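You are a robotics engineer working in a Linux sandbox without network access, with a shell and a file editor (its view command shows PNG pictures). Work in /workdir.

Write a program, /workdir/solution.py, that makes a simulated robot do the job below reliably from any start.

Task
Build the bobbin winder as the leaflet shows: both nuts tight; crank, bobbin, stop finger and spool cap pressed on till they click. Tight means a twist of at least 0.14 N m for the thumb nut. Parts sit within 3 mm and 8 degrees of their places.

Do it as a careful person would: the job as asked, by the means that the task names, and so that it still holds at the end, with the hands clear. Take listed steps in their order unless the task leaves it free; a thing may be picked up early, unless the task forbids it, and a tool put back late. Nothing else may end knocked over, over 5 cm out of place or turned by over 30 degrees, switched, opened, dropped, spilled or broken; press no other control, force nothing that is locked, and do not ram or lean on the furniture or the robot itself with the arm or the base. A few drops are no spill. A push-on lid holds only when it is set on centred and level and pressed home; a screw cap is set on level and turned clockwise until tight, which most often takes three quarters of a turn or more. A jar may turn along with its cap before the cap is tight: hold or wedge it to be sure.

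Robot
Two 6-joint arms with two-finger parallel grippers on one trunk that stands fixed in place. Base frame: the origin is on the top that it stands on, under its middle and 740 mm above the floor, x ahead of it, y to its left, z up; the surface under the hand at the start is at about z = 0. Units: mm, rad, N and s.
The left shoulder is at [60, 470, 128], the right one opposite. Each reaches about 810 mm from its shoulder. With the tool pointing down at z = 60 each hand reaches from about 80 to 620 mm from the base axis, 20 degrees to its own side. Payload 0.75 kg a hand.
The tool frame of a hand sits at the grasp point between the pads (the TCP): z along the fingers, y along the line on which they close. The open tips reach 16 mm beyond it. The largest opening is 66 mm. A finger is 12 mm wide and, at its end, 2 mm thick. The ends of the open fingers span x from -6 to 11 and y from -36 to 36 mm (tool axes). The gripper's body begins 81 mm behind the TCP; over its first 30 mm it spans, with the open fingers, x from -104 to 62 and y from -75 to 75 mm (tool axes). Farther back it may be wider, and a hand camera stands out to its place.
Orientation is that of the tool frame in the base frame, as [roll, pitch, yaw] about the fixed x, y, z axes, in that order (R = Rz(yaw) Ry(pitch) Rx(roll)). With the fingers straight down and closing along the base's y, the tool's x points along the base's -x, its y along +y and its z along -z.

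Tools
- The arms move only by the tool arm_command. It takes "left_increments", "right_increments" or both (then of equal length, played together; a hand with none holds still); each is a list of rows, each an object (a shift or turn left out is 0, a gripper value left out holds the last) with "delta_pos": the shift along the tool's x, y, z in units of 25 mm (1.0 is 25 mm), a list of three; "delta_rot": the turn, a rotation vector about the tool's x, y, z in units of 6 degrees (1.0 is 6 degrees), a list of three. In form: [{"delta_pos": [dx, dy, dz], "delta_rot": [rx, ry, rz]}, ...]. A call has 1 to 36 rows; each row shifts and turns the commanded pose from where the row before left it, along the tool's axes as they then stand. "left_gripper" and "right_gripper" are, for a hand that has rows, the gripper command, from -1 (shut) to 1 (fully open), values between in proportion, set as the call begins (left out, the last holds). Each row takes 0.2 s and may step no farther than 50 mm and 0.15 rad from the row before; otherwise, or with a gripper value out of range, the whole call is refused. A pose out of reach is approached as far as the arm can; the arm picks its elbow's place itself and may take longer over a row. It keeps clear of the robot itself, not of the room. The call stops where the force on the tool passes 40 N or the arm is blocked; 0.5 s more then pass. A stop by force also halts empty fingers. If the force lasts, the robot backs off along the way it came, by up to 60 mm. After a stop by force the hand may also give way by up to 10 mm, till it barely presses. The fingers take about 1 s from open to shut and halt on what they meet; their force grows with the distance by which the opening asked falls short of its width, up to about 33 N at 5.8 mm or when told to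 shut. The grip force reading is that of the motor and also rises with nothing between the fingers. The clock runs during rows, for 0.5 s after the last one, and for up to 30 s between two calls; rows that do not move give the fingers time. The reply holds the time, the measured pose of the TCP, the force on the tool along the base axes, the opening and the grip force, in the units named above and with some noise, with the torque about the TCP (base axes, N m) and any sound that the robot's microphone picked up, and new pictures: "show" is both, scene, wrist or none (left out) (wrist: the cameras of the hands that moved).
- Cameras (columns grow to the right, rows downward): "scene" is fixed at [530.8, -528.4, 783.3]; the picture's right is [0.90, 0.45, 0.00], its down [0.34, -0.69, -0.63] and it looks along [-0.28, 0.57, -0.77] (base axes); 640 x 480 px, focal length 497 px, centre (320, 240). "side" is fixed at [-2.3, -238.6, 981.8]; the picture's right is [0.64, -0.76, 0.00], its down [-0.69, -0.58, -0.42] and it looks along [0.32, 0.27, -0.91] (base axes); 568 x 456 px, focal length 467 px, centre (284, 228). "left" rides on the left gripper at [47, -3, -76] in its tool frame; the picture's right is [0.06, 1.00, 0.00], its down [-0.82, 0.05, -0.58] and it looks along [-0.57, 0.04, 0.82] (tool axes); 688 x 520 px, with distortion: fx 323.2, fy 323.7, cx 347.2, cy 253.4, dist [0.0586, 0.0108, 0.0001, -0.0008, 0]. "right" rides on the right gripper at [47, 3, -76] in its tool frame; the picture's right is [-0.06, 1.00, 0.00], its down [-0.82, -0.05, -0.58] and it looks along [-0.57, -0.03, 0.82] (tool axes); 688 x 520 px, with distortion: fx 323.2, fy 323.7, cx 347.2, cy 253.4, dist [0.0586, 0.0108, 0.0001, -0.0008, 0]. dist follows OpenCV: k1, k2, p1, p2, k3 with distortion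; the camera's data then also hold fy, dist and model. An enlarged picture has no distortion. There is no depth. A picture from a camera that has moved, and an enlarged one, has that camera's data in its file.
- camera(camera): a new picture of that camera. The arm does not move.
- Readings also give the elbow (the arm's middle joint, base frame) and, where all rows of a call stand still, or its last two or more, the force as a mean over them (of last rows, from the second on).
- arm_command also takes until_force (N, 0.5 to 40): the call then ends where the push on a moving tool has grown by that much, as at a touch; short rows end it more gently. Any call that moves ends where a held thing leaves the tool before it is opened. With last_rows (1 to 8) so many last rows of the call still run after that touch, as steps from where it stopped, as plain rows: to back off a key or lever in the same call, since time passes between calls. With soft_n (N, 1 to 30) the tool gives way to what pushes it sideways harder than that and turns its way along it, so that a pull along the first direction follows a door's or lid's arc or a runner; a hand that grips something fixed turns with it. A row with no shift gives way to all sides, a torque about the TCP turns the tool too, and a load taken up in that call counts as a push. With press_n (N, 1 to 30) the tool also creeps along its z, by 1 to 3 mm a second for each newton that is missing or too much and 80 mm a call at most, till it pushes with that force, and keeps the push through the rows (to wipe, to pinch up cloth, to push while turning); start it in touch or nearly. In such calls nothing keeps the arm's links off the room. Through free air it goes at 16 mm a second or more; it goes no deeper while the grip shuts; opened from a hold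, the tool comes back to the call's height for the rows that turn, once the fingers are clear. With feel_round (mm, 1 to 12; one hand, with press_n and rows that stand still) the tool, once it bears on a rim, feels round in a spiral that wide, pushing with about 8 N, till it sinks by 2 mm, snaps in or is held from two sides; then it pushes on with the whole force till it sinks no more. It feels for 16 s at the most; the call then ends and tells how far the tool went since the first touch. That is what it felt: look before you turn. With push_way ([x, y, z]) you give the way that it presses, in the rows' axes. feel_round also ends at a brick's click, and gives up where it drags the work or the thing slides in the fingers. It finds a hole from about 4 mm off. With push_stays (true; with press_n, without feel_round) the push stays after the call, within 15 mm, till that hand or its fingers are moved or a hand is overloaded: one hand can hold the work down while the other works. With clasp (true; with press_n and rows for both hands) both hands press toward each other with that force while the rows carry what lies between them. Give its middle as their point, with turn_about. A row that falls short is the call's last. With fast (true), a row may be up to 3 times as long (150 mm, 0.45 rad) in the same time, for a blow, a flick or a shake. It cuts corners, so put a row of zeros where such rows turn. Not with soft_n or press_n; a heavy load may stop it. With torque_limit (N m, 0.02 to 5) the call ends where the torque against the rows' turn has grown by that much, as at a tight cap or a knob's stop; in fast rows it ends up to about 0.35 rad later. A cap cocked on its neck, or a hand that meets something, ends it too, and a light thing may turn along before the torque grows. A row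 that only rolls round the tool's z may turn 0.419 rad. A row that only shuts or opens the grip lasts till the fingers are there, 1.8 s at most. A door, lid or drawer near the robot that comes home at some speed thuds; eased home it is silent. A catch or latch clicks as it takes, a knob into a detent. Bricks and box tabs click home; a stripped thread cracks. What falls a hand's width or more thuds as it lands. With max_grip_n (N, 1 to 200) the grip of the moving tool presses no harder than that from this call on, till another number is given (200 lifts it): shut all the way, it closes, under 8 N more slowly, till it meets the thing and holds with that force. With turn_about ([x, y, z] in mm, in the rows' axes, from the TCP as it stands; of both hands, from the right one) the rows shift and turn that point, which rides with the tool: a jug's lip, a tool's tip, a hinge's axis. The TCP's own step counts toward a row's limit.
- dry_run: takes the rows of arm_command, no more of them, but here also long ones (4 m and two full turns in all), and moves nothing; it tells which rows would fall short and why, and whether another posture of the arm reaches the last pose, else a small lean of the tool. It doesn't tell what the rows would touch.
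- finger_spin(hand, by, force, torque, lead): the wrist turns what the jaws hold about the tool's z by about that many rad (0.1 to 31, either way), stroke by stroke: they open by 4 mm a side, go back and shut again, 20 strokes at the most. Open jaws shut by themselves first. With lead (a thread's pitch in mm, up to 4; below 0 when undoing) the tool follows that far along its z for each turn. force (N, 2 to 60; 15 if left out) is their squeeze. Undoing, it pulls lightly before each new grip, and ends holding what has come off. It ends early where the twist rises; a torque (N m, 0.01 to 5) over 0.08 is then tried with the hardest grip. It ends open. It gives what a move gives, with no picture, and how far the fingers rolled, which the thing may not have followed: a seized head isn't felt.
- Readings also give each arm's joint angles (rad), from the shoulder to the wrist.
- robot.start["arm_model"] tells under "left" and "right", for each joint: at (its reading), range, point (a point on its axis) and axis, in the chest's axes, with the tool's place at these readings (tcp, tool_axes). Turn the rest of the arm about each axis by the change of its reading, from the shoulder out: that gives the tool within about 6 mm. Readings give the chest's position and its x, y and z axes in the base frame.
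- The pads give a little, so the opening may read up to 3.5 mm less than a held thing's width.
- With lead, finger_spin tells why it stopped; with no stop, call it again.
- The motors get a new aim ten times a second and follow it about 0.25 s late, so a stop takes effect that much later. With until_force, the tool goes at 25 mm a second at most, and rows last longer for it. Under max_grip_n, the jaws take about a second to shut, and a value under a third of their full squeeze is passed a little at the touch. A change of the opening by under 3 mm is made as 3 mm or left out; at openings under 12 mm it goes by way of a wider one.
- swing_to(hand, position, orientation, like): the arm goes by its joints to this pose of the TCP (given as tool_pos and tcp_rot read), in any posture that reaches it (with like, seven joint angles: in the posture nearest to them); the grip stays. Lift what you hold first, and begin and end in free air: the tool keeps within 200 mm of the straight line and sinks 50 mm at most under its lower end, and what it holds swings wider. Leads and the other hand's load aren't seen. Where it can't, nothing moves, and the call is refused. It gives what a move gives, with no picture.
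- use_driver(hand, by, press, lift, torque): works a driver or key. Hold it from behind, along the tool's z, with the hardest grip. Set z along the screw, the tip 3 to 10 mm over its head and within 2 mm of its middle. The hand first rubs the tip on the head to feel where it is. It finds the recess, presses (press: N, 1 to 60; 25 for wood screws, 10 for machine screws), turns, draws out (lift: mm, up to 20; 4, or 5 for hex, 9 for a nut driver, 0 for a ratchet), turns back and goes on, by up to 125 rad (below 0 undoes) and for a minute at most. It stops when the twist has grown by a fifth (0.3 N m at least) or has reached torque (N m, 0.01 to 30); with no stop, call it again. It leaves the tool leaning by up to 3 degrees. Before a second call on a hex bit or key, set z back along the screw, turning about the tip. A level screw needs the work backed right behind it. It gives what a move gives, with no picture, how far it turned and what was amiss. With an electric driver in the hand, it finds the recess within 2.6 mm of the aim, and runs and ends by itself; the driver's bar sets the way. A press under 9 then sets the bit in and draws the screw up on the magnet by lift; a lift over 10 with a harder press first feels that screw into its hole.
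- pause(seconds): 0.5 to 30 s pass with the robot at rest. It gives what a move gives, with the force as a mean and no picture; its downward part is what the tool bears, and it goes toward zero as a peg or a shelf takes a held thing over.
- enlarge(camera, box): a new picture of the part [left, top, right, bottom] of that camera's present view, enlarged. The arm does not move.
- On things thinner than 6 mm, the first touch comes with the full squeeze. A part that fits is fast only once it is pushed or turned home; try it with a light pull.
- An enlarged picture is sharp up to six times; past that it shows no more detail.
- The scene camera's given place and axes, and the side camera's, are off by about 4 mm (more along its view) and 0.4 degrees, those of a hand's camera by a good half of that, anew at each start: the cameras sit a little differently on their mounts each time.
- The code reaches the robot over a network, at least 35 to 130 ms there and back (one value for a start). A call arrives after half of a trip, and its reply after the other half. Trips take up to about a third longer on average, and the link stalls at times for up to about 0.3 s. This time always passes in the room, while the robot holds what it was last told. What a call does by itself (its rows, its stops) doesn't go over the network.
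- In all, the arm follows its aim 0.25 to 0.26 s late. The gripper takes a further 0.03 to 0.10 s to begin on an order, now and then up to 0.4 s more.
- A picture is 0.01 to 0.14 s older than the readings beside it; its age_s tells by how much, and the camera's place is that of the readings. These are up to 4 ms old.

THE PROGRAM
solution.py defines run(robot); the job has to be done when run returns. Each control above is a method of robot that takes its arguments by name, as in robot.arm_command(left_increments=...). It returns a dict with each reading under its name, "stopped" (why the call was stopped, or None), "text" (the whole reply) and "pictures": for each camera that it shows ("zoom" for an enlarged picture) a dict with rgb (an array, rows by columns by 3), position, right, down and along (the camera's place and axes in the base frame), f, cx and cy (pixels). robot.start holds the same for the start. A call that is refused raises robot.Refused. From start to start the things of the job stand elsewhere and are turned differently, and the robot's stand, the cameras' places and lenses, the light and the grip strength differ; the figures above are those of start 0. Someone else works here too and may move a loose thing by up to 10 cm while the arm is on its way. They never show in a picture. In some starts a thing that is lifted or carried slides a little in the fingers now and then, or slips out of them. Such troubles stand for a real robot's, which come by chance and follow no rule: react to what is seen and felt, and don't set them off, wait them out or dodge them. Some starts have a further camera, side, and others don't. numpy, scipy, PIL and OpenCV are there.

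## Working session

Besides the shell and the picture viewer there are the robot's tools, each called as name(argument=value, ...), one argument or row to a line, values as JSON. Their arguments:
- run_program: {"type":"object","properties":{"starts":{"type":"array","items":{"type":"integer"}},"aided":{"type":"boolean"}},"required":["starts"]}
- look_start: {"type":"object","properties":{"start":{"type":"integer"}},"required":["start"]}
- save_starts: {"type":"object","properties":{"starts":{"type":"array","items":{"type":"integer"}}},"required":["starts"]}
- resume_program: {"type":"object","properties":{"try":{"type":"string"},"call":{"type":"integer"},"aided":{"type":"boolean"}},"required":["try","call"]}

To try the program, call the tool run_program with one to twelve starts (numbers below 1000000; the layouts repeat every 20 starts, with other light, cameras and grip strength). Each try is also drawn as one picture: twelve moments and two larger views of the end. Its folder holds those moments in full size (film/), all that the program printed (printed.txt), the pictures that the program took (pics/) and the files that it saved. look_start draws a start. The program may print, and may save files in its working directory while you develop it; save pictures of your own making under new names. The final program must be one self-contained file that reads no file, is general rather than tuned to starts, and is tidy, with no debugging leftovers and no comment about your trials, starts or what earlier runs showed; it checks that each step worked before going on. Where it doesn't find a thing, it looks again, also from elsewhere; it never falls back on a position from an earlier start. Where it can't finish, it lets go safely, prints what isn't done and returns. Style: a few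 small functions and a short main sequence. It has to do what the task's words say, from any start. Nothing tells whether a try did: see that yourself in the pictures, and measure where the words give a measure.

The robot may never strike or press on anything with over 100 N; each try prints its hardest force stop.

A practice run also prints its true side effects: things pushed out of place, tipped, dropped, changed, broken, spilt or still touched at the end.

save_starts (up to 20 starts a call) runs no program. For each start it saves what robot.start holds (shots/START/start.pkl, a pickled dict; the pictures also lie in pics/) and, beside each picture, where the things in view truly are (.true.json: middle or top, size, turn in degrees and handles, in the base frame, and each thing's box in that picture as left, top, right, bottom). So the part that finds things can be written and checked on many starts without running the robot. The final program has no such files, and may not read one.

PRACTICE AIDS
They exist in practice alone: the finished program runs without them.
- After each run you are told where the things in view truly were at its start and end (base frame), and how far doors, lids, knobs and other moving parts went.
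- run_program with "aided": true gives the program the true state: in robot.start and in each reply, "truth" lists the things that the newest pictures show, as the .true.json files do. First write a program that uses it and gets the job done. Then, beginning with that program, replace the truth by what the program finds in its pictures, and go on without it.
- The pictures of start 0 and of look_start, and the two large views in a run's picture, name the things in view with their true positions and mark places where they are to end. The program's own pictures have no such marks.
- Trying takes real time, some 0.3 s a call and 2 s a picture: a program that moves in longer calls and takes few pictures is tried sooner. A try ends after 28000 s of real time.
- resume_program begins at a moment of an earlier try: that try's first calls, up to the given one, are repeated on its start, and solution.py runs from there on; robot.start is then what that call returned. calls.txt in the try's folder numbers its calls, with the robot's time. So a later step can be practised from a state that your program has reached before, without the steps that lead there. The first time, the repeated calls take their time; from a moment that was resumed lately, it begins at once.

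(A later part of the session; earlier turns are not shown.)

run_program(
  starts=[132,133,134,135,136,137,138,139,140,141,142,143],
)

```text
start 132: the program ran to its end; ended at 1629 s after 1067 calls; force stops 0; side effects: none; picture: runs/060_start132/film.png
truly, at the start (base frame, mm): drive wheel middle [41.0, -242.0, 24.0], turned -60.0 degrees; idler hub middle [439.0, 54.0, 7.0], turned -14.0 degrees; rubber tyre middle [412.0, 265.0, 5.0], turned -7.0 degrees; spindle middle [247.0, 230.0, 23.0], turned 58.0 degrees; bridge plate middle [414.0, -123.0, 16.0], turned -101.0 degrees; spool pin middle [363.0, 80.0, 49.0], turned -91.0 degrees; felt pad middle [365.0, 184.0, 20.0], turned -91.0 degrees; thread spool middle [170.0, 89.0, 26.0], turned -176.0 degrees; thread guide middle [364.0, 132.0, 32.0], turned -91.0 degrees; thumb nut middle [356.0, -19.0, 7.0], turned 172.0 degrees; thumb nut middle [215.0, -484.0, 7.0], turned 103.0 degrees; crank middle [248.0, -251.0, 8.0], turned -4.0 degrees; bobbin middle [217.0, 99.0, 6.0], turned 3.0 degrees; stop finger middle [331.0, -246.0, 6.0], turned -77.0 degrees; spool cap middle [269.0, -386.0, 6.0], turned 112.0 degrees; pin rest middle [364.0, 132.0, 13.0], turned -91.0 degrees
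truly, at the end (base frame, mm): drive wheel middle [253.0, -120.0, 42.0], turned -87.0 degrees; idler hub middle [252.0, -77.0, 25.0], turned 18.0 degrees; rubber tyre middle [252.0, -77.0, 26.0], turned -64.0 degrees; spindle middle [251.0, -51.0, 41.0], turned 31.0 degrees; bridge plate middle [253.0, -94.0, 38.0], turned -89.0 degrees; spool pin middle [281.0, 21.0, 57.0], turned -91.0 degrees; felt pad middle [281.0, 21.0, 32.0], turned -134.0 degrees; thread spool middle [281.0, 21.0, 60.0], turned -161.0 degrees; thread guide middle [296.0, -12.0, 40.0], turned -88.0 degrees; thumb nut middle [250.0, -23.0, 48.0], turned 161.0 degrees; thumb nut middle [254.0, -165.0, 48.0], turned 134.0 degrees; crank middle [253.0, -135.0, 73.0], turned -88.0 degrees; bobbin middle [251.0, -51.0, 56.0], turned -58.0 degrees; stop finger middle [278.0, -50.0, 56.0], turned -90.0 degrees; spool cap middle [281.0, 21.0, 93.0], turned 159.0 degrees; pin rest middle [365.0, 126.0, 13.0], turned -92.0 degrees
idler hub: the fingers missed the idler hub
The bobbin winder is built.

start 133: the program ran to its end; ended at 1547 s after 979 calls; force stops 0; side effects: none; picture: runs/060_start133/film.png
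truly, at the start (base frame, mm): drive wheel middle [83.0, -249.0, 24.0], turned 139.0 degrees; idler hub middle [445.0, -35.0, 7.0], turned -82.0 degrees; rubber tyre middle [239.0, 315.0, 5.0], turned 20.0 degrees; spindle middle [242.0, 137.0, 23.0], turned -131.0 degrees; bridge plate middle [335.0, 23.0, 16.0], turned -112.0 degrees; spool pin middle [357.0, 172.0, 49.0], turned -88.0 degrees; felt pad middle [354.0, 276.0, 20.0], turned -88.0 degrees; thread spool middle [420.0, 306.0, 26.0], turned -165.0 degrees; thread guide middle [355.0, 224.0, 32.0], turned -88.0 degrees; thumb nut middle [317.0, -201.0, 7.0], turned -108.0 degrees; thumb nut middle [355.0, -289.0, 7.0], turned -175.0 degrees; crank middle [475.0, -297.0, 8.0], turned 18.0 degrees; bobbin middle [277.0, 230.0, 6.0], turned 36.0 degrees; stop finger middle [166.0, -205.0, 6.0], turned 98.0 degrees; spool cap middle [375.0, -113.0, 6.0], turned -83.0 degrees; pin rest middle [355.0, 224.0, 13.0], turned -88.0 degrees
truly, at the end (base frame, mm): drive wheel middle [201.0, -73.0, 42.0], turned 128.0 degrees; idler hub middle [199.0, -30.0, 25.0], turned 26.0 degrees; rubber tyre middle [199.0, -31.0, 26.0], turned -22.0 degrees; spindle middle [197.0, -4.0, 41.0], turned -143.0 degrees; bridge plate middle [201.0, -47.0, 38.0], turned -87.0 degrees; spool pin middle [225.0, 68.0, 57.0], turned -116.0 degrees; felt pad middle [225.0, 68.0, 32.0], turned -146.0 degrees; thread spool middle [225.0, 68.0, 60.0], turned 153.0 degrees; thread guide middle [241.0, 36.0, 40.0], turned -87.0 degrees; thumb nut middle [196.0, 23.0, 48.0], turned -86.0 degrees; thumb nut middle [204.0, -118.0, 48.0], turned -140.0 degrees; crank middle [202.0, -89.0, 73.0], turned -87.0 degrees; bobbin middle [197.0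, -4.0, 56.0], turned 9.0 degrees; stop finger middle [225.0, -3.0, 56.0], turned -89.0 degrees; spool cap middle [225.0, 68.0, 93.0], turned -52.0 degrees; pin rest middle [357.0, 222.0, 13.0], turned -89.0 degrees
The bobbin winder is built.

start 134: the program ran to its end; ended at 1720 s after 1081 calls; force stops 0; side effects: none; picture: runs/060_start134/film.png
truly, at the start (base frame, mm): drive wheel middle [266.0, -149.0, 24.0], turned 174.0 degrees; idler hub middle [193.0, 212.0, 7.0], turned 165.0 degrees; rubber tyre middle [39.0, 161.0, 5.0], turned 73.0 degrees; spindle middle [368.0, -37.0, 23.0], turned 39.0 degrees; bridge plate middle [286.0, 32.0, 16.0], turned -97.0 degrees; spool pin middle [306.0, 171.0, 49.0], turned -97.0 degrees; felt pad middle [319.0, 274.0, 20.0], turned -97.0 degrees; thread spool middle [164.0, 349.0, 26.0], turned -69.0 degrees; thread guide middle [312.0, 223.0, 32.0], turned -97.0 degrees; thumb nut middle [364.0, -231.0, 7.0], turned -52.0 degrees; thumb nut middle [268.0, -224.0, 7.0], turned 38.0 degrees; crank middle [-28.0, -252.0, 8.0], turned 136.0 degrees; bobbin middle [352.0, 96.0, 6.0], turned -38.0 degrees; stop finger middle [94.0, -4.0, 6.0], turned 4.0 degrees; spool cap middle [120.0, -294.0, 6.0], turned 34.0 degrees; pin rest middle [312.0, 223.0, 13.0], turned -97.0 degrees
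truly, at the end (base frame, mm): drive wheel middle [153.0, -26.0, 42.0], turned -167.0 degrees; idler hub middle [152.0, 17.0, 25.0], turned 146.0 degrees; rubber tyre middle [152.0, 16.0, 26.0], turned 81.0 degrees; spindle middle [151.0, 42.0, 41.0], turned 57.0 degrees; bridge plate middle [152.0, 0.0, 38.0], turned -89.0 degrees; spool pin middle [181.0, 114.0, 57.0], turned -117.0 degrees; felt pad middle [181.0, 114.0, 32.0], turned 18.0 degrees; thread spool middle [181.0, 114.0, 60.0], turned -95.0 degrees; thread guide middle [196.0, 81.0, 40.0], turned -88.0 degrees; thumb nut middle [150.0, 70.0, 48.0], turned 135.0 degrees; thumb nut middle [154.0, -72.0, 48.0], turned 44.0 degrees; crank middle [153.0, -42.0, 73.0], turned -88.0 degrees; bobbin middle [151.0, 42.0, 56.0], turned -65.0 degrees; stop finger middle [179.0, 42.0, 56.0], turned -86.0 degrees; spool cap middle [181.0, 114.0, 93.0], turned -115.0 degrees; pin rest middle [314.0, 221.0, 13.0], turned -98.0 degrees
The bobbin winder is built.

start 135: the program ran to its end; ended at 1783 s after 1146 calls; force stops 0; side effects: none; picture: runs/060_start135/film.png
truly, at the start (base frame, mm): drive wheel middle [216.0, -232.0, 24.0], turned -31.0 degrees; idler hub middle [508.0, 213.0, 7.0], turned 180.0 degrees; rubber tyre middle [425.0, 348.0, 5.0], turned -21.0 degrees; spindle middle [216.0, 182.0, 23.0], turned 152.0 degrees; bridge plate middle [323.0, -40.0, 16.0], turned -87.0 degrees; spool pin middle [423.0, 159.0, 49.0], turned -88.0 degrees; felt pad middle [420.0, 263.0, 20.0], turned -88.0 degrees; thread spool middle [-3.0, 105.0, 26.0], turned -172.0 degrees; thread guide middle [422.0, 211.0, 32.0], turned -88.0 degrees; thumb nut middle [128.0, -115.0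, 7.0], turned 58.0 degrees; thumb nut middle [89.0, -314.0, 7.0], turned -37.0 degrees; crank middle [293.0, -342.0, 8.0], turned -68.0 degrees; bobbin middle [336.0, 93.0, 6.0], turned 126.0 degrees; stop finger middle [140.0, -221.0, 6.0], turned 35.0 degrees; spool cap middle [395.0, -227.0, 6.0], turned 157.0 degrees; bridge rest middle [323.0, -39.0, 6.0], turned -87.0 degrees
truly, at the end (base frame, mm): drive wheel middle [202.0, -64.0, 42.0], turned -17.0 degrees; idler hub middle [203.0, -21.0, 25.0], turned -166.0 degrees; spindle middle [203.0, 5.0, 41.0], turned 137.0 degrees; bridge plate middle [202.0, -38.0, 38.0], turned -91.0 degrees; spool pin middle [235.0, 75.0, 57.0], turned -90.0 degrees; felt pad middle [236.0, 75.0, 32.0], turned -151.0 degrees; thread spool middle [236.0, 75.0, 60.0], turned -172.0 degrees; thread guide middle [249.0, 42.0, 40.0], turned -91.0 degrees; thumb nut middle [201.0, -109.0, 48.0], turned -13.0 degrees; thumb nut middle [203.0, 33.0, 48.0], turned -139.0 degrees; crank middle [202.0, -80.0, 73.0], turned -90.0 degrees; bobbin middle [203.0, 5.0, 56.0], turned 111.0 degrees; stop finger middle [230.0, 4.0, 56.0], turned -90.0 degrees; spool cap middle [236.0, 75.0, 93.0], turned -158.0 degrees; pin rest middle [421.0, 208.0, 13.0], turned -88.0 degrees; thread cone middle [600.0, 475.0, 57.0], turned -20.0 degrees
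The bobbin winder is built.

start 136: the program ran to its end; ended at 1774 s after 1139 calls; force stops 0; side effects: none; picture: runs/060_start136/film.png
truly, at the start (base frame, mm): drive wheel middle [287.0, -237.0, 24.0], turned 40.0 degrees; idler hub middle [54.0, 111.0, 7.0], turned -66.0 degrees; rubber tyre middle [195.0, 537.0, 5.0], turned 62.0 degrees; spindle middle [407.0, 308.0, 23.0], turned 87.0 degrees; bridge plate middle [343.0, 43.0, 16.0], turned -116.0 degrees; spool pin middle [306.0, 260.0, 49.0], turned -105.0 degrees; felt pad middle [334.0, 360.0, 20.0], turned -105.0 degrees; thread spool middle [210.0, 246.0, 26.0], turned -77.0 degrees; thread guide middle [320.0, 310.0, 32.0], turned -105.0 degrees; thumb nut middle [441.0, -180.0, 7.0], turned -65.0 degrees; thumb nut middle [213.0, -212.0, 7.0], turned 54.0 degrees; crank middle [440.0, -12.0, 8.0], turned 53.0 degrees; bobbin middle [429.0, 206.0, 6.0], turned -137.0 degrees; stop finger middle [183.0, -141.0, 6.0], turned 38.0 degrees; spool cap middle [394.0, -110.0, 6.0], turned -108.0 degrees; bridge rest middle [343.0, 44.0, 6.0], turned -116.0 degrees
truly, at the end (base frame, mm): drive wheel middle [205.0, 36.0, 42.0], turned 68.0 degrees; rubber tyre middle [205.0, 79.0, 26.0], turned -58.0 degrees; spindle middle [205.0, 105.0, 41.0], turned 28.0 degrees; bridge plate middle [206.0, 61.0, 38.0], turned -90.0 degrees; spool pin middle [237.0, 176.0, 57.0], turned -116.0 degrees; felt pad middle [237.0, 176.0, 32.0], turned -14.0 degrees; thread spool middle [237.0, 175.0, 60.0], turned -77.0 degrees; thread guide middle [251.0, 143.0, 40.0], turned -90.0 degrees; thumb nut middle [205.0, 133.0, 48.0], turned -31.0 degrees; thumb nut middle [205.0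, -9.0, 48.0], turned 40.0 degrees; crank middle [205.0, 20.0, 73.0], turned -89.0 degrees; bobbin middle [205.0, 105.0, 56.0], turned -167.0 degrees; stop finger middle [232.0, 105.0, 56.0], turned -92.0 degrees; spool cap middle [237.0, 176.0, 93.0], turned 27.0 degrees; pin rest middle [323.0, 306.0, 13.0], turned -106.0 degrees; winder base middle [219.0, 81.0, 29.0], turned -90.0 degrees
spool cap: the spool cap is not where it was
The bobbin winder is built.

start 137: the program ran to its end; ended at 1982 s after 1282 calls; force stops 0; side effects: none; picture: runs/060_start137/film.png
truly, at the start (base frame, mm): drive wheel middle [250.0, -286.0, 24.0], turned 59.0 degrees; idler hub middle [433.0, 114.0, 7.0], turned 17.0 degrees; rubber tyre middle [209.0, 312.0, 5.0], turned -79.0 degrees; spindle middle [81.0, 259.0, 23.0], turned 59.0 degrees; bridge plate middle [324.0, 66.0, 16.0], turned -80.0 degrees; spool pin middle [338.0, 198.0, 49.0], turned -91.0 degrees; felt pad middle [340.0, 302.0, 20.0], turned -91.0 degrees; thread spool middle [165.0, 249.0, 26.0], turned -14.0 degrees; thread guide middle [339.0, 250.0, 32.0], turned -91.0 degrees; thumb nut middle [284.0, -217.0, 7.0], turned -43.0 degrees; thumb nut middle [328.0, -141.0, 7.0], turned -67.0 degrees; crank middle [410.0, -10.0, 8.0], turned 132.0 degrees; bobbin middle [426.0, 271.0, 6.0], turned 7.0 degrees; stop finger middle [77.0, 11.0, 6.0], turned -61.0 degrees; spool cap middle [434.0, -134.0, 6.0], turned -43.0 degrees; bridge rest middle [323.0, 67.0, 6.0], turned -80.0 degrees
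truly, at the end (base frame, mm): drive wheel middle [198.0, 28.0, 42.0], turned 88.0 degrees; idler hub middle [198.0, 71.0, 25.0], turned -7.0 degrees; rubber tyre middle [198.0, 71.0, 26.0], turned -105.0 degrees; spindle middle [199.0, 96.0, 41.0], turned 74.0 degrees; bridge plate middle [197.0, 53.0, 38.0], turned -91.0 degrees; spool pin middle [231.0, 167.0, 57.0], turned -105.0 degrees; felt pad middle [232.0, 167.0, 32.0], turned -151.0 degrees; thread spool middle [232.0, 167.0, 60.0], turned -15.0 degrees; thread guide middle [245.0, 134.0, 40.0], turned -91.0 degrees; thumb nut middle [197.0, -17.0, 48.0], turned -43.0 degrees; thumb nut middle [199.0, 125.0, 48.0], turned -32.0 degrees; crank middle [198.0, 12.0, 73.0], turned -90.0 degrees; bobbin middle [199.0, 96.0, 56.0], turned -25.0 degrees; stop finger middle [226.0, 96.0, 56.0], turned -91.0 degrees; spool cap middle [231.0, 167.0, 93.0], turned 1.0 degrees; pin rest middle [339.0, 247.0, 13.0], turned -92.0 degrees
The bobbin winder is built.

start 138: the program ran to its end; ended at 1905 s after 1169 calls; force stops 0; side effects: none; picture: runs/060_start138/film.png
truly, at the start (base frame, mm): drive wheel middle [312.0, -199.0, 24.0], turned 116.0 degrees; idler hub middle [87.0, 213.0, 7.0], turned 146.0 degrees; rubber tyre middle [220.0, 285.0, 5.0], turned 114.0 degrees; spindle middle [457.0, 310.0, 23.0], turned -71.0 degrees; bridge plate middle [318.0, -29.0, 16.0], turned -93.0 degrees; spool pin middle [337.0, 102.0, 49.0], turned -99.0 degrees; felt pad middle [353.0, 204.0, 20.0], turned -99.0 degrees; thread spool middle [223.0, 410.0, 26.0], turned 107.0 degrees; thread guide middle [345.0, 153.0, 32.0], turned -99.0 degrees; thumb nut middle [216.0, -354.0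, 7.0], turned -35.0 degrees; thumb nut middle [398.0, -192.0, 7.0], turned -36.0 degrees; crank middle [155.0, -222.0, 8.0], turned 125.0 degrees; bobbin middle [508.0, 280.0, 6.0], turned 28.0 degrees; stop finger middle [403.0, -19.0, 6.0], turned 121.0 degrees; spool cap middle [446.0, -291.0, 6.0], turned 110.0 degrees; bridge rest middle [318.0, -28.0, 6.0], turned -93.0 degrees
truly, at the end (base frame, mm): drive wheel middle [196.0, -79.0, 42.0], turned 149.0 degrees; idler hub middle [194.0, -36.0, 25.0], turned 151.0 degrees; rubber tyre middle [194.0, -37.0, 26.0], turned 76.0 degrees; bridge plate middle [195.0, -54.0, 38.0], turned -87.0 degrees; spool pin middle [221.0, 62.0, 57.0], turned -113.0 degrees; felt pad middle [222.0, 62.0, 32.0], turned -132.0 degrees; thread spool middle [221.0, 61.0, 60.0], turned 49.0 degrees; thread guide middle [237.0, 29.0, 40.0], turned -87.0 degrees; thumb nut middle [198.0, -125.0, 48.0], turned -19.0 degrees; thumb nut middle [191.0, 17.0, 48.0], turned -15.0 degrees; crank middle [197.0, -95.0, 73.0], turned -87.0 degrees; bobbin middle [193.0, -11.0, 56.0], turned 64.0 degrees; stop finger middle [220.0, -10.0, 56.0], turned -84.0 degrees; spool cap middle [221.0, 62.0, 93.0], turned -40.0 degrees; pin rest middle [345.0, 153.0, 13.0], turned -99.0 degrees; thread cone middle [600.0, 475.0, 57.0], turned -20.0 degrees
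The bobbin winder is built.

start 139: the program ran to its end; ended at 1855 s after 1174 calls; force stops 0; side effects: none; picture: runs/060_start139/film.png
truly, at the start (base frame, mm): drive wheel middle [78.0, -255.0, 24.0], turned 153.0 degrees; idler hub middle [443.0, 161.0, 7.0], turned 19.0 degrees; rubber tyre middle [83.0, 211.0, 5.0], turned 174.0 degrees; spindle middle [384.0, 211.0, 23.0], turned -7.0 degrees; bridge plate middle [396.0, 1.0, 16.0], turned -101.0 degrees; spool pin middle [312.0, 248.0, 49.0], turned -70.0 degrees; felt pad middle [276.0, 346.0, 20.0], turned -70.0 degrees; thread spool middle [499.0, 312.0, 26.0], turned -140.0 degrees; thread guide middle [294.0, 297.0, 32.0], turned -70.0 degrees; thumb nut middle [487.0, -14.0, 7.0], turned -80.0 degrees; thumb nut middle [186.0, -102.0, 7.0], turned -166.0 degrees; crank middle [267.0, -262.0, 8.0], turned 21.0 degrees; bobbin middle [379.0, 439.0, 6.0], turned -30.0 degrees; stop finger middle [246.0, -145.0, 6.0], turned -30.0 degrees; spool cap middle [292.0, -374.0, 6.0], turned 16.0 degrees; winder base middle [270.0, 30.0, 29.0], turned -90.0 degrees
truly, at the end (base frame, mm): drive wheel middle [253.0, -13.0, 42.0], turned 123.0 degrees; idler hub middle [253.0, 30.0, 25.0], turned -30.0 degrees; rubber tyre middle [253.0, 30.0, 26.0], turned 170.0 degrees; spindle middle [253.0, 55.0, 41.0], turned -36.0 degrees; bridge plate middle [253.0, 13.0, 38.0], turned -90.0 degrees; spool pin middle [285.0, 126.0, 57.0], turned -83.0 degrees; felt pad middle [285.0, 126.0, 32.0], turned -135.0 degrees; thread spool middle [284.0, 127.0, 60.0], turned 174.0 degrees; thread guide middle [299.0, 93.0, 40.0], turned -90.0 degrees; thumb nut middle [253.0, 83.0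, 48.0], turned -68.0 degrees; thumb nut middle [253.0, -59.0, 48.0], turned 151.0 degrees; crank middle [253.0, -29.0, 73.0], turned -89.0 degrees; bobbin middle [253.0, 55.0, 56.0], turned -105.0 degrees; stop finger middle [280.0, 55.0, 56.0], turned -89.0 degrees; spool cap middle [285.0, 126.0, 93.0], turned 89.0 degrees; pin rest middle [296.0, 294.0, 13.0], turned -70.0 degrees
The bobbin winder is built.

start 140: the program ran to its end; ended at 1815 s after 1101 calls; force stops 0; side effects: none; picture: runs/060_start140/film.png
truly, at the start (base frame, mm): drive wheel middle [409.0, -213.0, 24.0], turned -56.0 degrees; idler hub middle [338.0, 364.0, 7.0], turned 83.0 degrees; rubber tyre middle [362.0, 229.0, 5.0], turned -157.0 degrees; spindle middle [430.0, 352.0, 23.0], turned 24.0 degrees; bridge plate middle [338.0, -53.0, 16.0], turned -100.0 degrees; spool pin middle [296.0, 150.0, 49.0], turned -89.0 degrees; felt pad middle [294.0, 254.0, 20.0], turned -89.0 degrees; thread spool middle [203.0, 394.0, 26.0], turned -97.0 degrees; thread guide middle [295.0, 202.0, 32.0], turned -89.0 degrees; thumb nut middle [481.0, -251.0, 7.0], turned 100.0 degrees; thumb nut middle [266.0, -340.0, 7.0], turned 145.0 degrees; crank middle [185.0, -277.0, 8.0], turned 6.0 degrees; bobbin middle [325.0, 68.0, 6.0], turned 76.0 degrees; stop finger middle [277.0, -193.0, 6.0], turned -72.0 degrees; spool cap middle [59.0, -181.0, 6.0], turned -130.0 degrees; pin rest middle [295.0, 202.0, 13.0], turned -89.0 degrees
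truly, at the end (base frame, mm): drive wheel middle [195.0, -84.0, 42.0], turned -7.0 degrees; idler hub middle [193.0, -41.0, 25.0], turned 12.0 degrees; rubber tyre middle [193.0, -41.0, 26.0], turned 163.0 degrees; spindle middle [192.0, -15.0, 41.0], turned -32.0 degrees; bridge plate middle [193.0, -57.0, 38.0], turned -87.0 degrees; spool pin middle [220.0, 58.0, 57.0], turned -102.0 degrees; felt pad middle [220.0, 57.0, 32.0], turned -118.0 degrees; thread spool middle [220.0, 57.0, 60.0], turned -138.0 degrees; thread guide middle [236.0, 25.0, 40.0], turned -86.0 degrees; thumb nut middle [190.0, 13.0, 48.0], turned -83.0 degrees; thumb nut middle [197.0, -129.0, 48.0], turned 149.0 degrees; crank middle [196.0, -99.0, 73.0], turned -87.0 degrees; bobbin middle [192.0, -15.0, 56.0], turned 62.0 degrees; stop finger middle [219.0, -14.0, 56.0], turned -86.0 degrees; spool cap middle [220.0, 58.0, 93.0], turned 53.0 degrees; pin rest middle [296.0, 200.0, 13.0], turned -89.0 degrees
The bobbin winder is built.

start 141: the program ran to its end; ended at 1869 s after 1189 calls; force stops 0; side effects: none; picture: runs/060_start141/film.png
truly, at the start (base frame, mm): drive wheel middle [405.0, -365.0, 24.0], turned -83.0 degrees; idler hub middle [133.0, 292.0, 7.0], turned 68.0 degrees; rubber tyre middle [193.0, 203.0, 5.0], turned -76.0 degrees; spindle middle [443.0, 161.0, 23.0], turned -126.0 degrees; bridge plate middle [366.0, 75.0, 16.0], turned -88.0 degrees; spool pin middle [347.0, 249.0, 49.0], turned -85.0 degrees; felt pad middle [338.0, 353.0, 20.0], turned -85.0 degrees; thread spool middle [440.0, 271.0, 26.0], turned -18.0 degrees; thread guide middle [343.0, 301.0, 32.0], turned -85.0 degrees; thumb nut middle [106.0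, -141.0, 7.0], turned 42.0 degrees; thumb nut middle [427.0, -126.0, 7.0], turned 151.0 degrees; crank middle [459.0, -55.0, 8.0], turned -8.0 degrees; bobbin middle [467.0, -3.0, 6.0], turned -31.0 degrees; stop finger middle [242.0, -160.0, 6.0], turned -108.0 degrees; spool cap middle [331.0, -250.0, 6.0], turned -41.0 degrees; bridge rest middle [366.0, 76.0, 6.0], turned -88.0 degrees
truly, at the end (base frame, mm): drive wheel middle [253.0, -17.0, 42.0], turned 8.0 degrees; idler hub middle [254.0, 26.0, 25.0], turned 52.0 degrees; rubber tyre middle [254.0, 26.0, 26.0], turned -103.0 degrees; spindle middle [254.0, 52.0, 41.0], turned -154.0 degrees; bridge plate middle [253.0, 8.0, 38.0], turned -91.0 degrees; spool pin middle [287.0, 122.0, 57.0], turned -104.0 degrees; felt pad middle [287.0, 122.0, 32.0], turned -148.0 degrees; thread spool middle [287.0, 122.0, 60.0], turned -46.0 degrees; thread guide middle [300.0, 89.0, 40.0], turned -91.0 degrees; thumb nut middle [253.0, -62.0, 48.0], turned -35.0 degrees; thumb nut middle [254.0, 80.0, 48.0], turned 121.0 degrees; crank middle [253.0, -33.0, 73.0], turned -92.0 degrees; bobbin middle [254.0, 52.0, 56.0], turned 1.0 degrees; stop finger middle [282.0, 51.0, 56.0], turned -91.0 degrees; spool cap middle [287.0, 122.0, 93.0], turned 4.0 degrees; pin rest middle [343.0, 302.0, 13.0], turned -84.0 degrees
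drive wheel: the drive wheel is not where it was
The bobbin winder is built.

start 142: the program ran to its end; ended at 1805 s after 1160 calls; force stops 0; side effects: none; picture: runs/060_start142/film.png
truly, at the start (base frame, mm): drive wheel middle [424.0, -408.0, 24.0], turned 165.0 degrees; idler hub middle [377.0, -52.0, 7.0], turned 179.0 degrees; rubber tyre middle [429.0, -37.0, 5.0], turned -53.0 degrees; spindle middle [290.0, 199.0, 23.0], turned -159.0 degrees; bridge plate middle [372.0, -198.0, 16.0], turned -64.0 degrees; spool pin middle [357.0, 37.0, 49.0], turned -89.0 degrees; felt pad middle [356.0, 141.0, 20.0], turned -89.0 degrees; thread spool middle [252.0, 136.0, 26.0], turned 23.0 degrees; thread guide middle [356.0, 89.0, 32.0], turned -89.0 degrees; thumb nut middle [199.0, -506.0, 7.0], turned 75.0 degrees; thumb nut middle [106.0, -160.0, 7.0], turned 3.0 degrees; crank middle [329.0, -433.0, 8.0], turned -150.0 degrees; bobbin middle [184.0, 230.0, 6.0], turned -6.0 degrees; stop finger middle [227.0, -334.0, 6.0], turned -83.0 degrees; spool cap middle [256.0, -420.0, 6.0], turned -151.0 degrees; pin rest middle [356.0, 89.0, 13.0], turned -89.0 degrees
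truly, at the end (base frame, mm): drive wheel middle [198.0, -172.0, 42.0], turned -150.0 degrees; idler hub middle [197.0, -129.0, 25.0], turned 44.0 degrees; rubber tyre middle [197.0, -129.0, 26.0], turned -24.0 degrees; spindle middle [197.0, -103.0, 41.0], turned -170.0 degrees; bridge plate middle [198.0, -146.0, 38.0], turned -90.0 degrees; spool pin middle [228.0, -32.0, 57.0], turned -105.0 degrees; felt pad middle [229.0, -32.0, 32.0], turned 31.0 degrees; thread spool middle [228.0, -32.0, 60.0], turned 98.0 degrees; thread guide middle [243.0, -65.0, 40.0], turned -89.0 degrees; thumb nut middle [198.0, -217.0, 48.0], turned 114.0 degrees; thumb nut middle [197.0, -75.0, 48.0], turned -65.0 degrees; crank middle [198.0, -188.0, 73.0], turned -90.0 degrees; bobbin middle [197.0, -103.0, 56.0], turned 143.0 degrees; stop finger middle [225.0, -103.0, 56.0], turned -89.0 degrees; spool cap middle [228.0, -32.0, 93.0], turned -106.0 degrees; bridge rest middle [372.0, -197.0, 6.0], turned -64.0 degrees
crank: the fingers did not get to the crank
The bobbin winder is built.

start 143: the program ran to its end; ended at 1754 s after 1119 calls; force stops 0; side effects: none; picture: runs/060_start143/film.png
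truly, at the start (base frame, mm): drive wheel middle [445.0, -398.0, 24.0], turned -63.0 degrees; idler hub middle [469.0, 110.0, 7.0], turned -45.0 degrees; rubber tyre middle [179.0, 83.0, 5.0], turned -136.0 degrees; spindle middle [328.0, 304.0, 23.0], turned -13.0 degrees; bridge plate middle [406.0, -43.0, 16.0], turned -90.0 degrees; spool pin middle [407.0, 93.0, 49.0], turned -85.0 degrees; felt pad middle [398.0, 197.0, 20.0], turned -85.0 degrees; thread spool middle [123.0, -12.0, 26.0], turned 86.0 degrees; thread guide middle [403.0, 145.0, 32.0], turned -85.0 degrees; thumb nut middle [231.0, -403.0, 7.0], turned -140.0 degrees; thumb nut middle [390.0, -325.0, 7.0], turned 85.0 degrees; crank middle [92.0, -240.0, 8.0], turned -53.0 degrees; bobbin middle [371.0, -164.0, 6.0], turned 36.0 degrees; stop finger middle [259.0, -286.0, 6.0], turned 79.0 degrees; spool cap middle [447.0, -267.0, 6.0], turned 103.0 degrees; bridge rest middle [406.0, -42.0, 6.0], turned -90.0 degrees
truly, at the end (base frame, mm): drive wheel middle [247.0, -124.0, 42.0], turned 14.0 degrees; idler hub middle [245.0, -80.0, 25.0], turned -67.0 degrees; rubber tyre middle [245.0, -80.0, 26.0], turned -129.0 degrees; spindle middle [244.0, -55.0, 41.0], turned -54.0 degrees; bridge plate middle [247.0, -97.0, 38.0], turned -88.0 degrees; spool pin middle [273.0, 18.0, 57.0], turned -106.0 degrees; felt pad middle [273.0, 17.0, 32.0], turned -129.0 degrees; thread spool middle [273.0, 17.0, 60.0], turned 105.0 degrees; thread guide middle [288.0, -15.0, 40.0], turned -87.0 degrees; thumb nut middle [250.0, -169.0, 48.0], turned -114.0 degrees; thumb nut middle [243.0, -27.0, 48.0], turned 121.0 degrees; crank middle [248.0, -139.0, 73.0], turned -87.0 degrees; bobbin middle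 [244.0, -55.0, 56.0], turned 64.0 degrees; stop finger middle [272.0, -54.0, 56.0], turned -88.0 degrees; spool cap middle [273.0, 18.0, 93.0], turned 135.0 degrees; pin rest middle [405.0, 143.0, 13.0], turned -85.0 degrees
drive wheel: the drive wheel is not where it was
idler hub: the fingers missed the idler hub
The bobbin winder is built.
```

View /workdir/runs/060_start143/film.png

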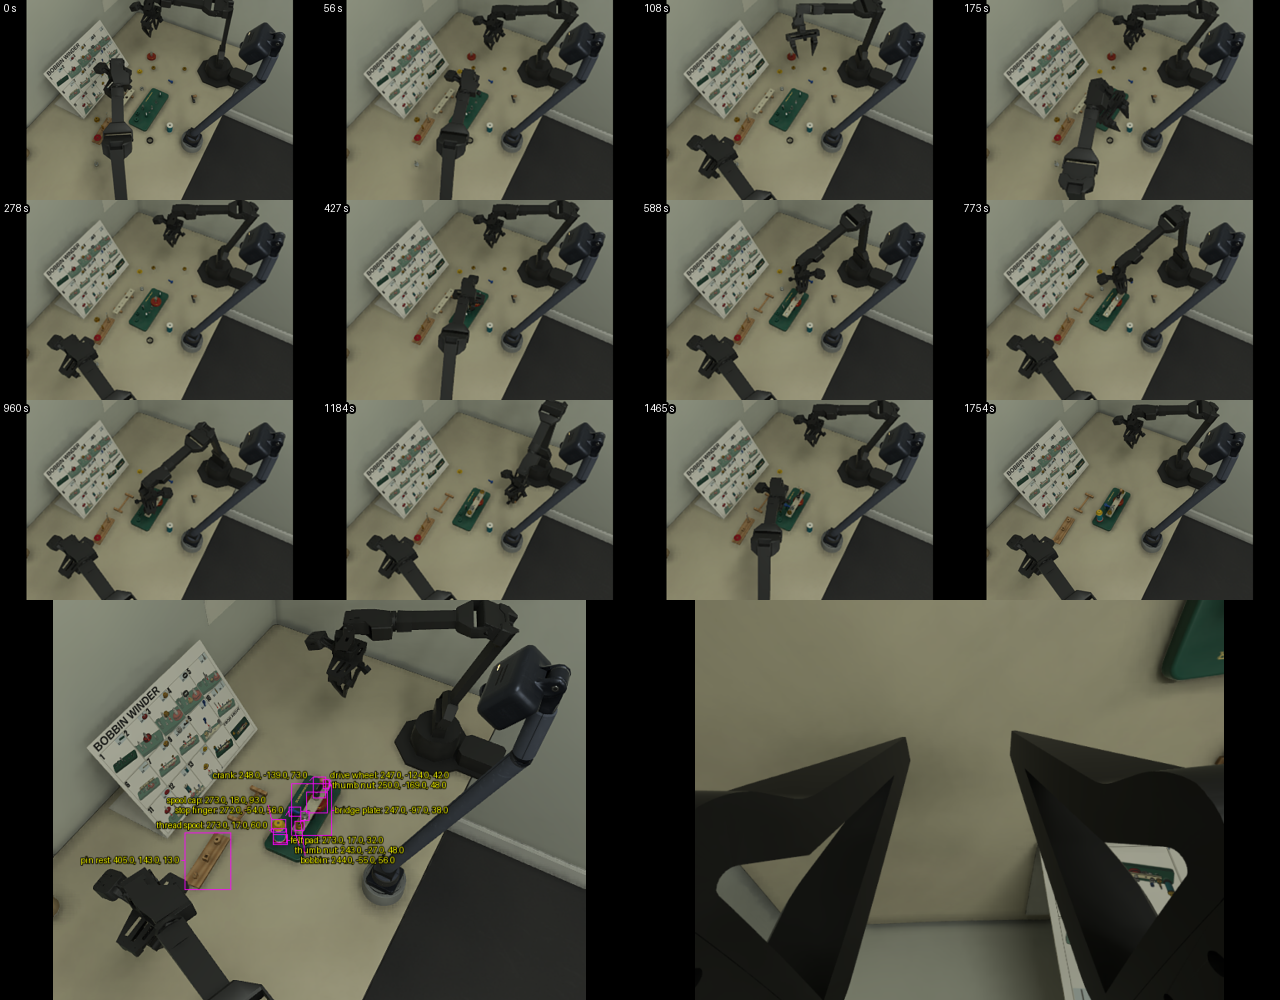

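```bash
cd /workdir && cp solution.py /tmp/solution_060.py && ls runs/060_start143 runs/060_start143/film && head -c 1500 runs/060_start143/calls.txt && tail -5 runs/060_start143/calls.txt && ls dev && du -sh runs && df -h /workdir | tail -1
```

```text
runs/060_start143:
calls.txt
film
film.png
pics
printed.txt
solution.py

runs/060_start143/film:
00_0s.png
01_56s.png
02_108s.png
03_175s.png
04_278s.png
05_427s.png
06_588s.png
07_773s.png
08_960s.png
09_1184s.png
10_1465s.png
11_1754s.png
1 0.9 s swing_to
2 3.0 s arm_command
3 3.9 s swing_to
4 7.6 s arm_command
5 10.4 s arm_command
6 11.2 s arm_command
7 13.9 s arm_command
8 14.7 s arm_command
9 18.5 s arm_command
10 19.3 s arm_command
11 23.6 s arm_command
12 24.4 s arm_command
13 27.9 s arm_command
14 28.7 s arm_command
15 33.8 s arm_command
16 34.6 s arm_command
17 38.5 s arm_command
18 39.2 s arm_command
19 43.8 s swing_to
20 47.4 s arm_command
21 50.4 s arm_command
22 51.2 s arm_command
23 56.4 s arm_command
24 57.1 s arm_command
25 61.7 s arm_command
26 62.5 s arm_command
27 67.0 s arm_command
28 67.9 s arm_command
29 75.6 s arm_command
30 76.4 s arm_command
31 80.7 s swing_to
32 85.1 s arm_command
33 86.0 s swing_to
34 88.4 s arm_command
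35 89.2 s arm_command
36 89.5 s enlarge
37 92.9 s enlarge
38 96.3 s enlarge
39 100.0 s swing_to
40 103.4 s arm_command
41 104.2 s arm_command
42 104.5 s enlarge
43 108.3 s enlarge
44 113.8 s enlarge
45 117.0 s enlarge
46 118.1 s enlarge
47 119.3 s enlarge
48 120.2 s enlarge
49 121.7 s swing_to
50 124.3 s arm_command
51 125.1 s arm_command
52 125.5 s enlarge
53 128.9 s enlarge
54 129.9 s enlarge
55 130.9 s enlarge
56 131.9 s enlarge
57 133.6 s swing_to
58 137.4 s arm_command
59 138.2 s arm_command
60 138.6 s enlarge
61 139.5 s enlarge
62 140.3 s enlarge
63 141.1 s enlarge
64 141.9 s enlarge
65 143.6 s swing_to
66 147.4 s arm_command
67 148.2 s arm_command
68 148.6 s enlarge
69 149.4 s enlarge
70 150.9 s swing_to
71 153.8 s arm_command
72 154.8 s swing_to
73 157.0 s arm_c1115 1745.5 s arm_command
1116 1746.5 s arm_command
1117 1748.7 s arm_command
1118 1749.6 s swing_to
1119 1754.0 s arm_command
__pycache__
an1.py
an2.py
an3.py
basefit.py
build.py
calan.py
calan2.py
calan3.py
calan4.py
calan5.py
calan6.py
cover.py
ed.py
eng.py
fake.py
fingfit.py
guard.py
hooks.py
kin.py
layouts.pkl
layouts.py
lib.py
lost.txt
m_collect.py
m_drop.py
m_find.py
m_flip.py
m_j.py
m_lost.py
m_none.py
m_nut.py
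m_nut2.py
m_one.py
m_pin.py
m_probe.py
m_side.py
m_slip.py
m_turn.py
m_two.py
mini.py
mont.py
ortho.py
partfit.py
partfit2.py
pics.py
resume.txt
ringfit.py
sag.py
sag2.py
sag3.py
sag4.py
seg.py
smoke.py
stats.py
stitch.py
surv.py
surv2.py
t_elbow.py
t_feat.py
t_find.py
t_flip.py
t_held.py
t_leaf.py
t_lost.py
t_match.py
t_nutelbow.py
t_plan.py
t_press.py
t_show.py
t_stat.py
t_swing.py
truth20.pkl
24G	runs
/dev/vda        252G   26G   56G  32% /
```

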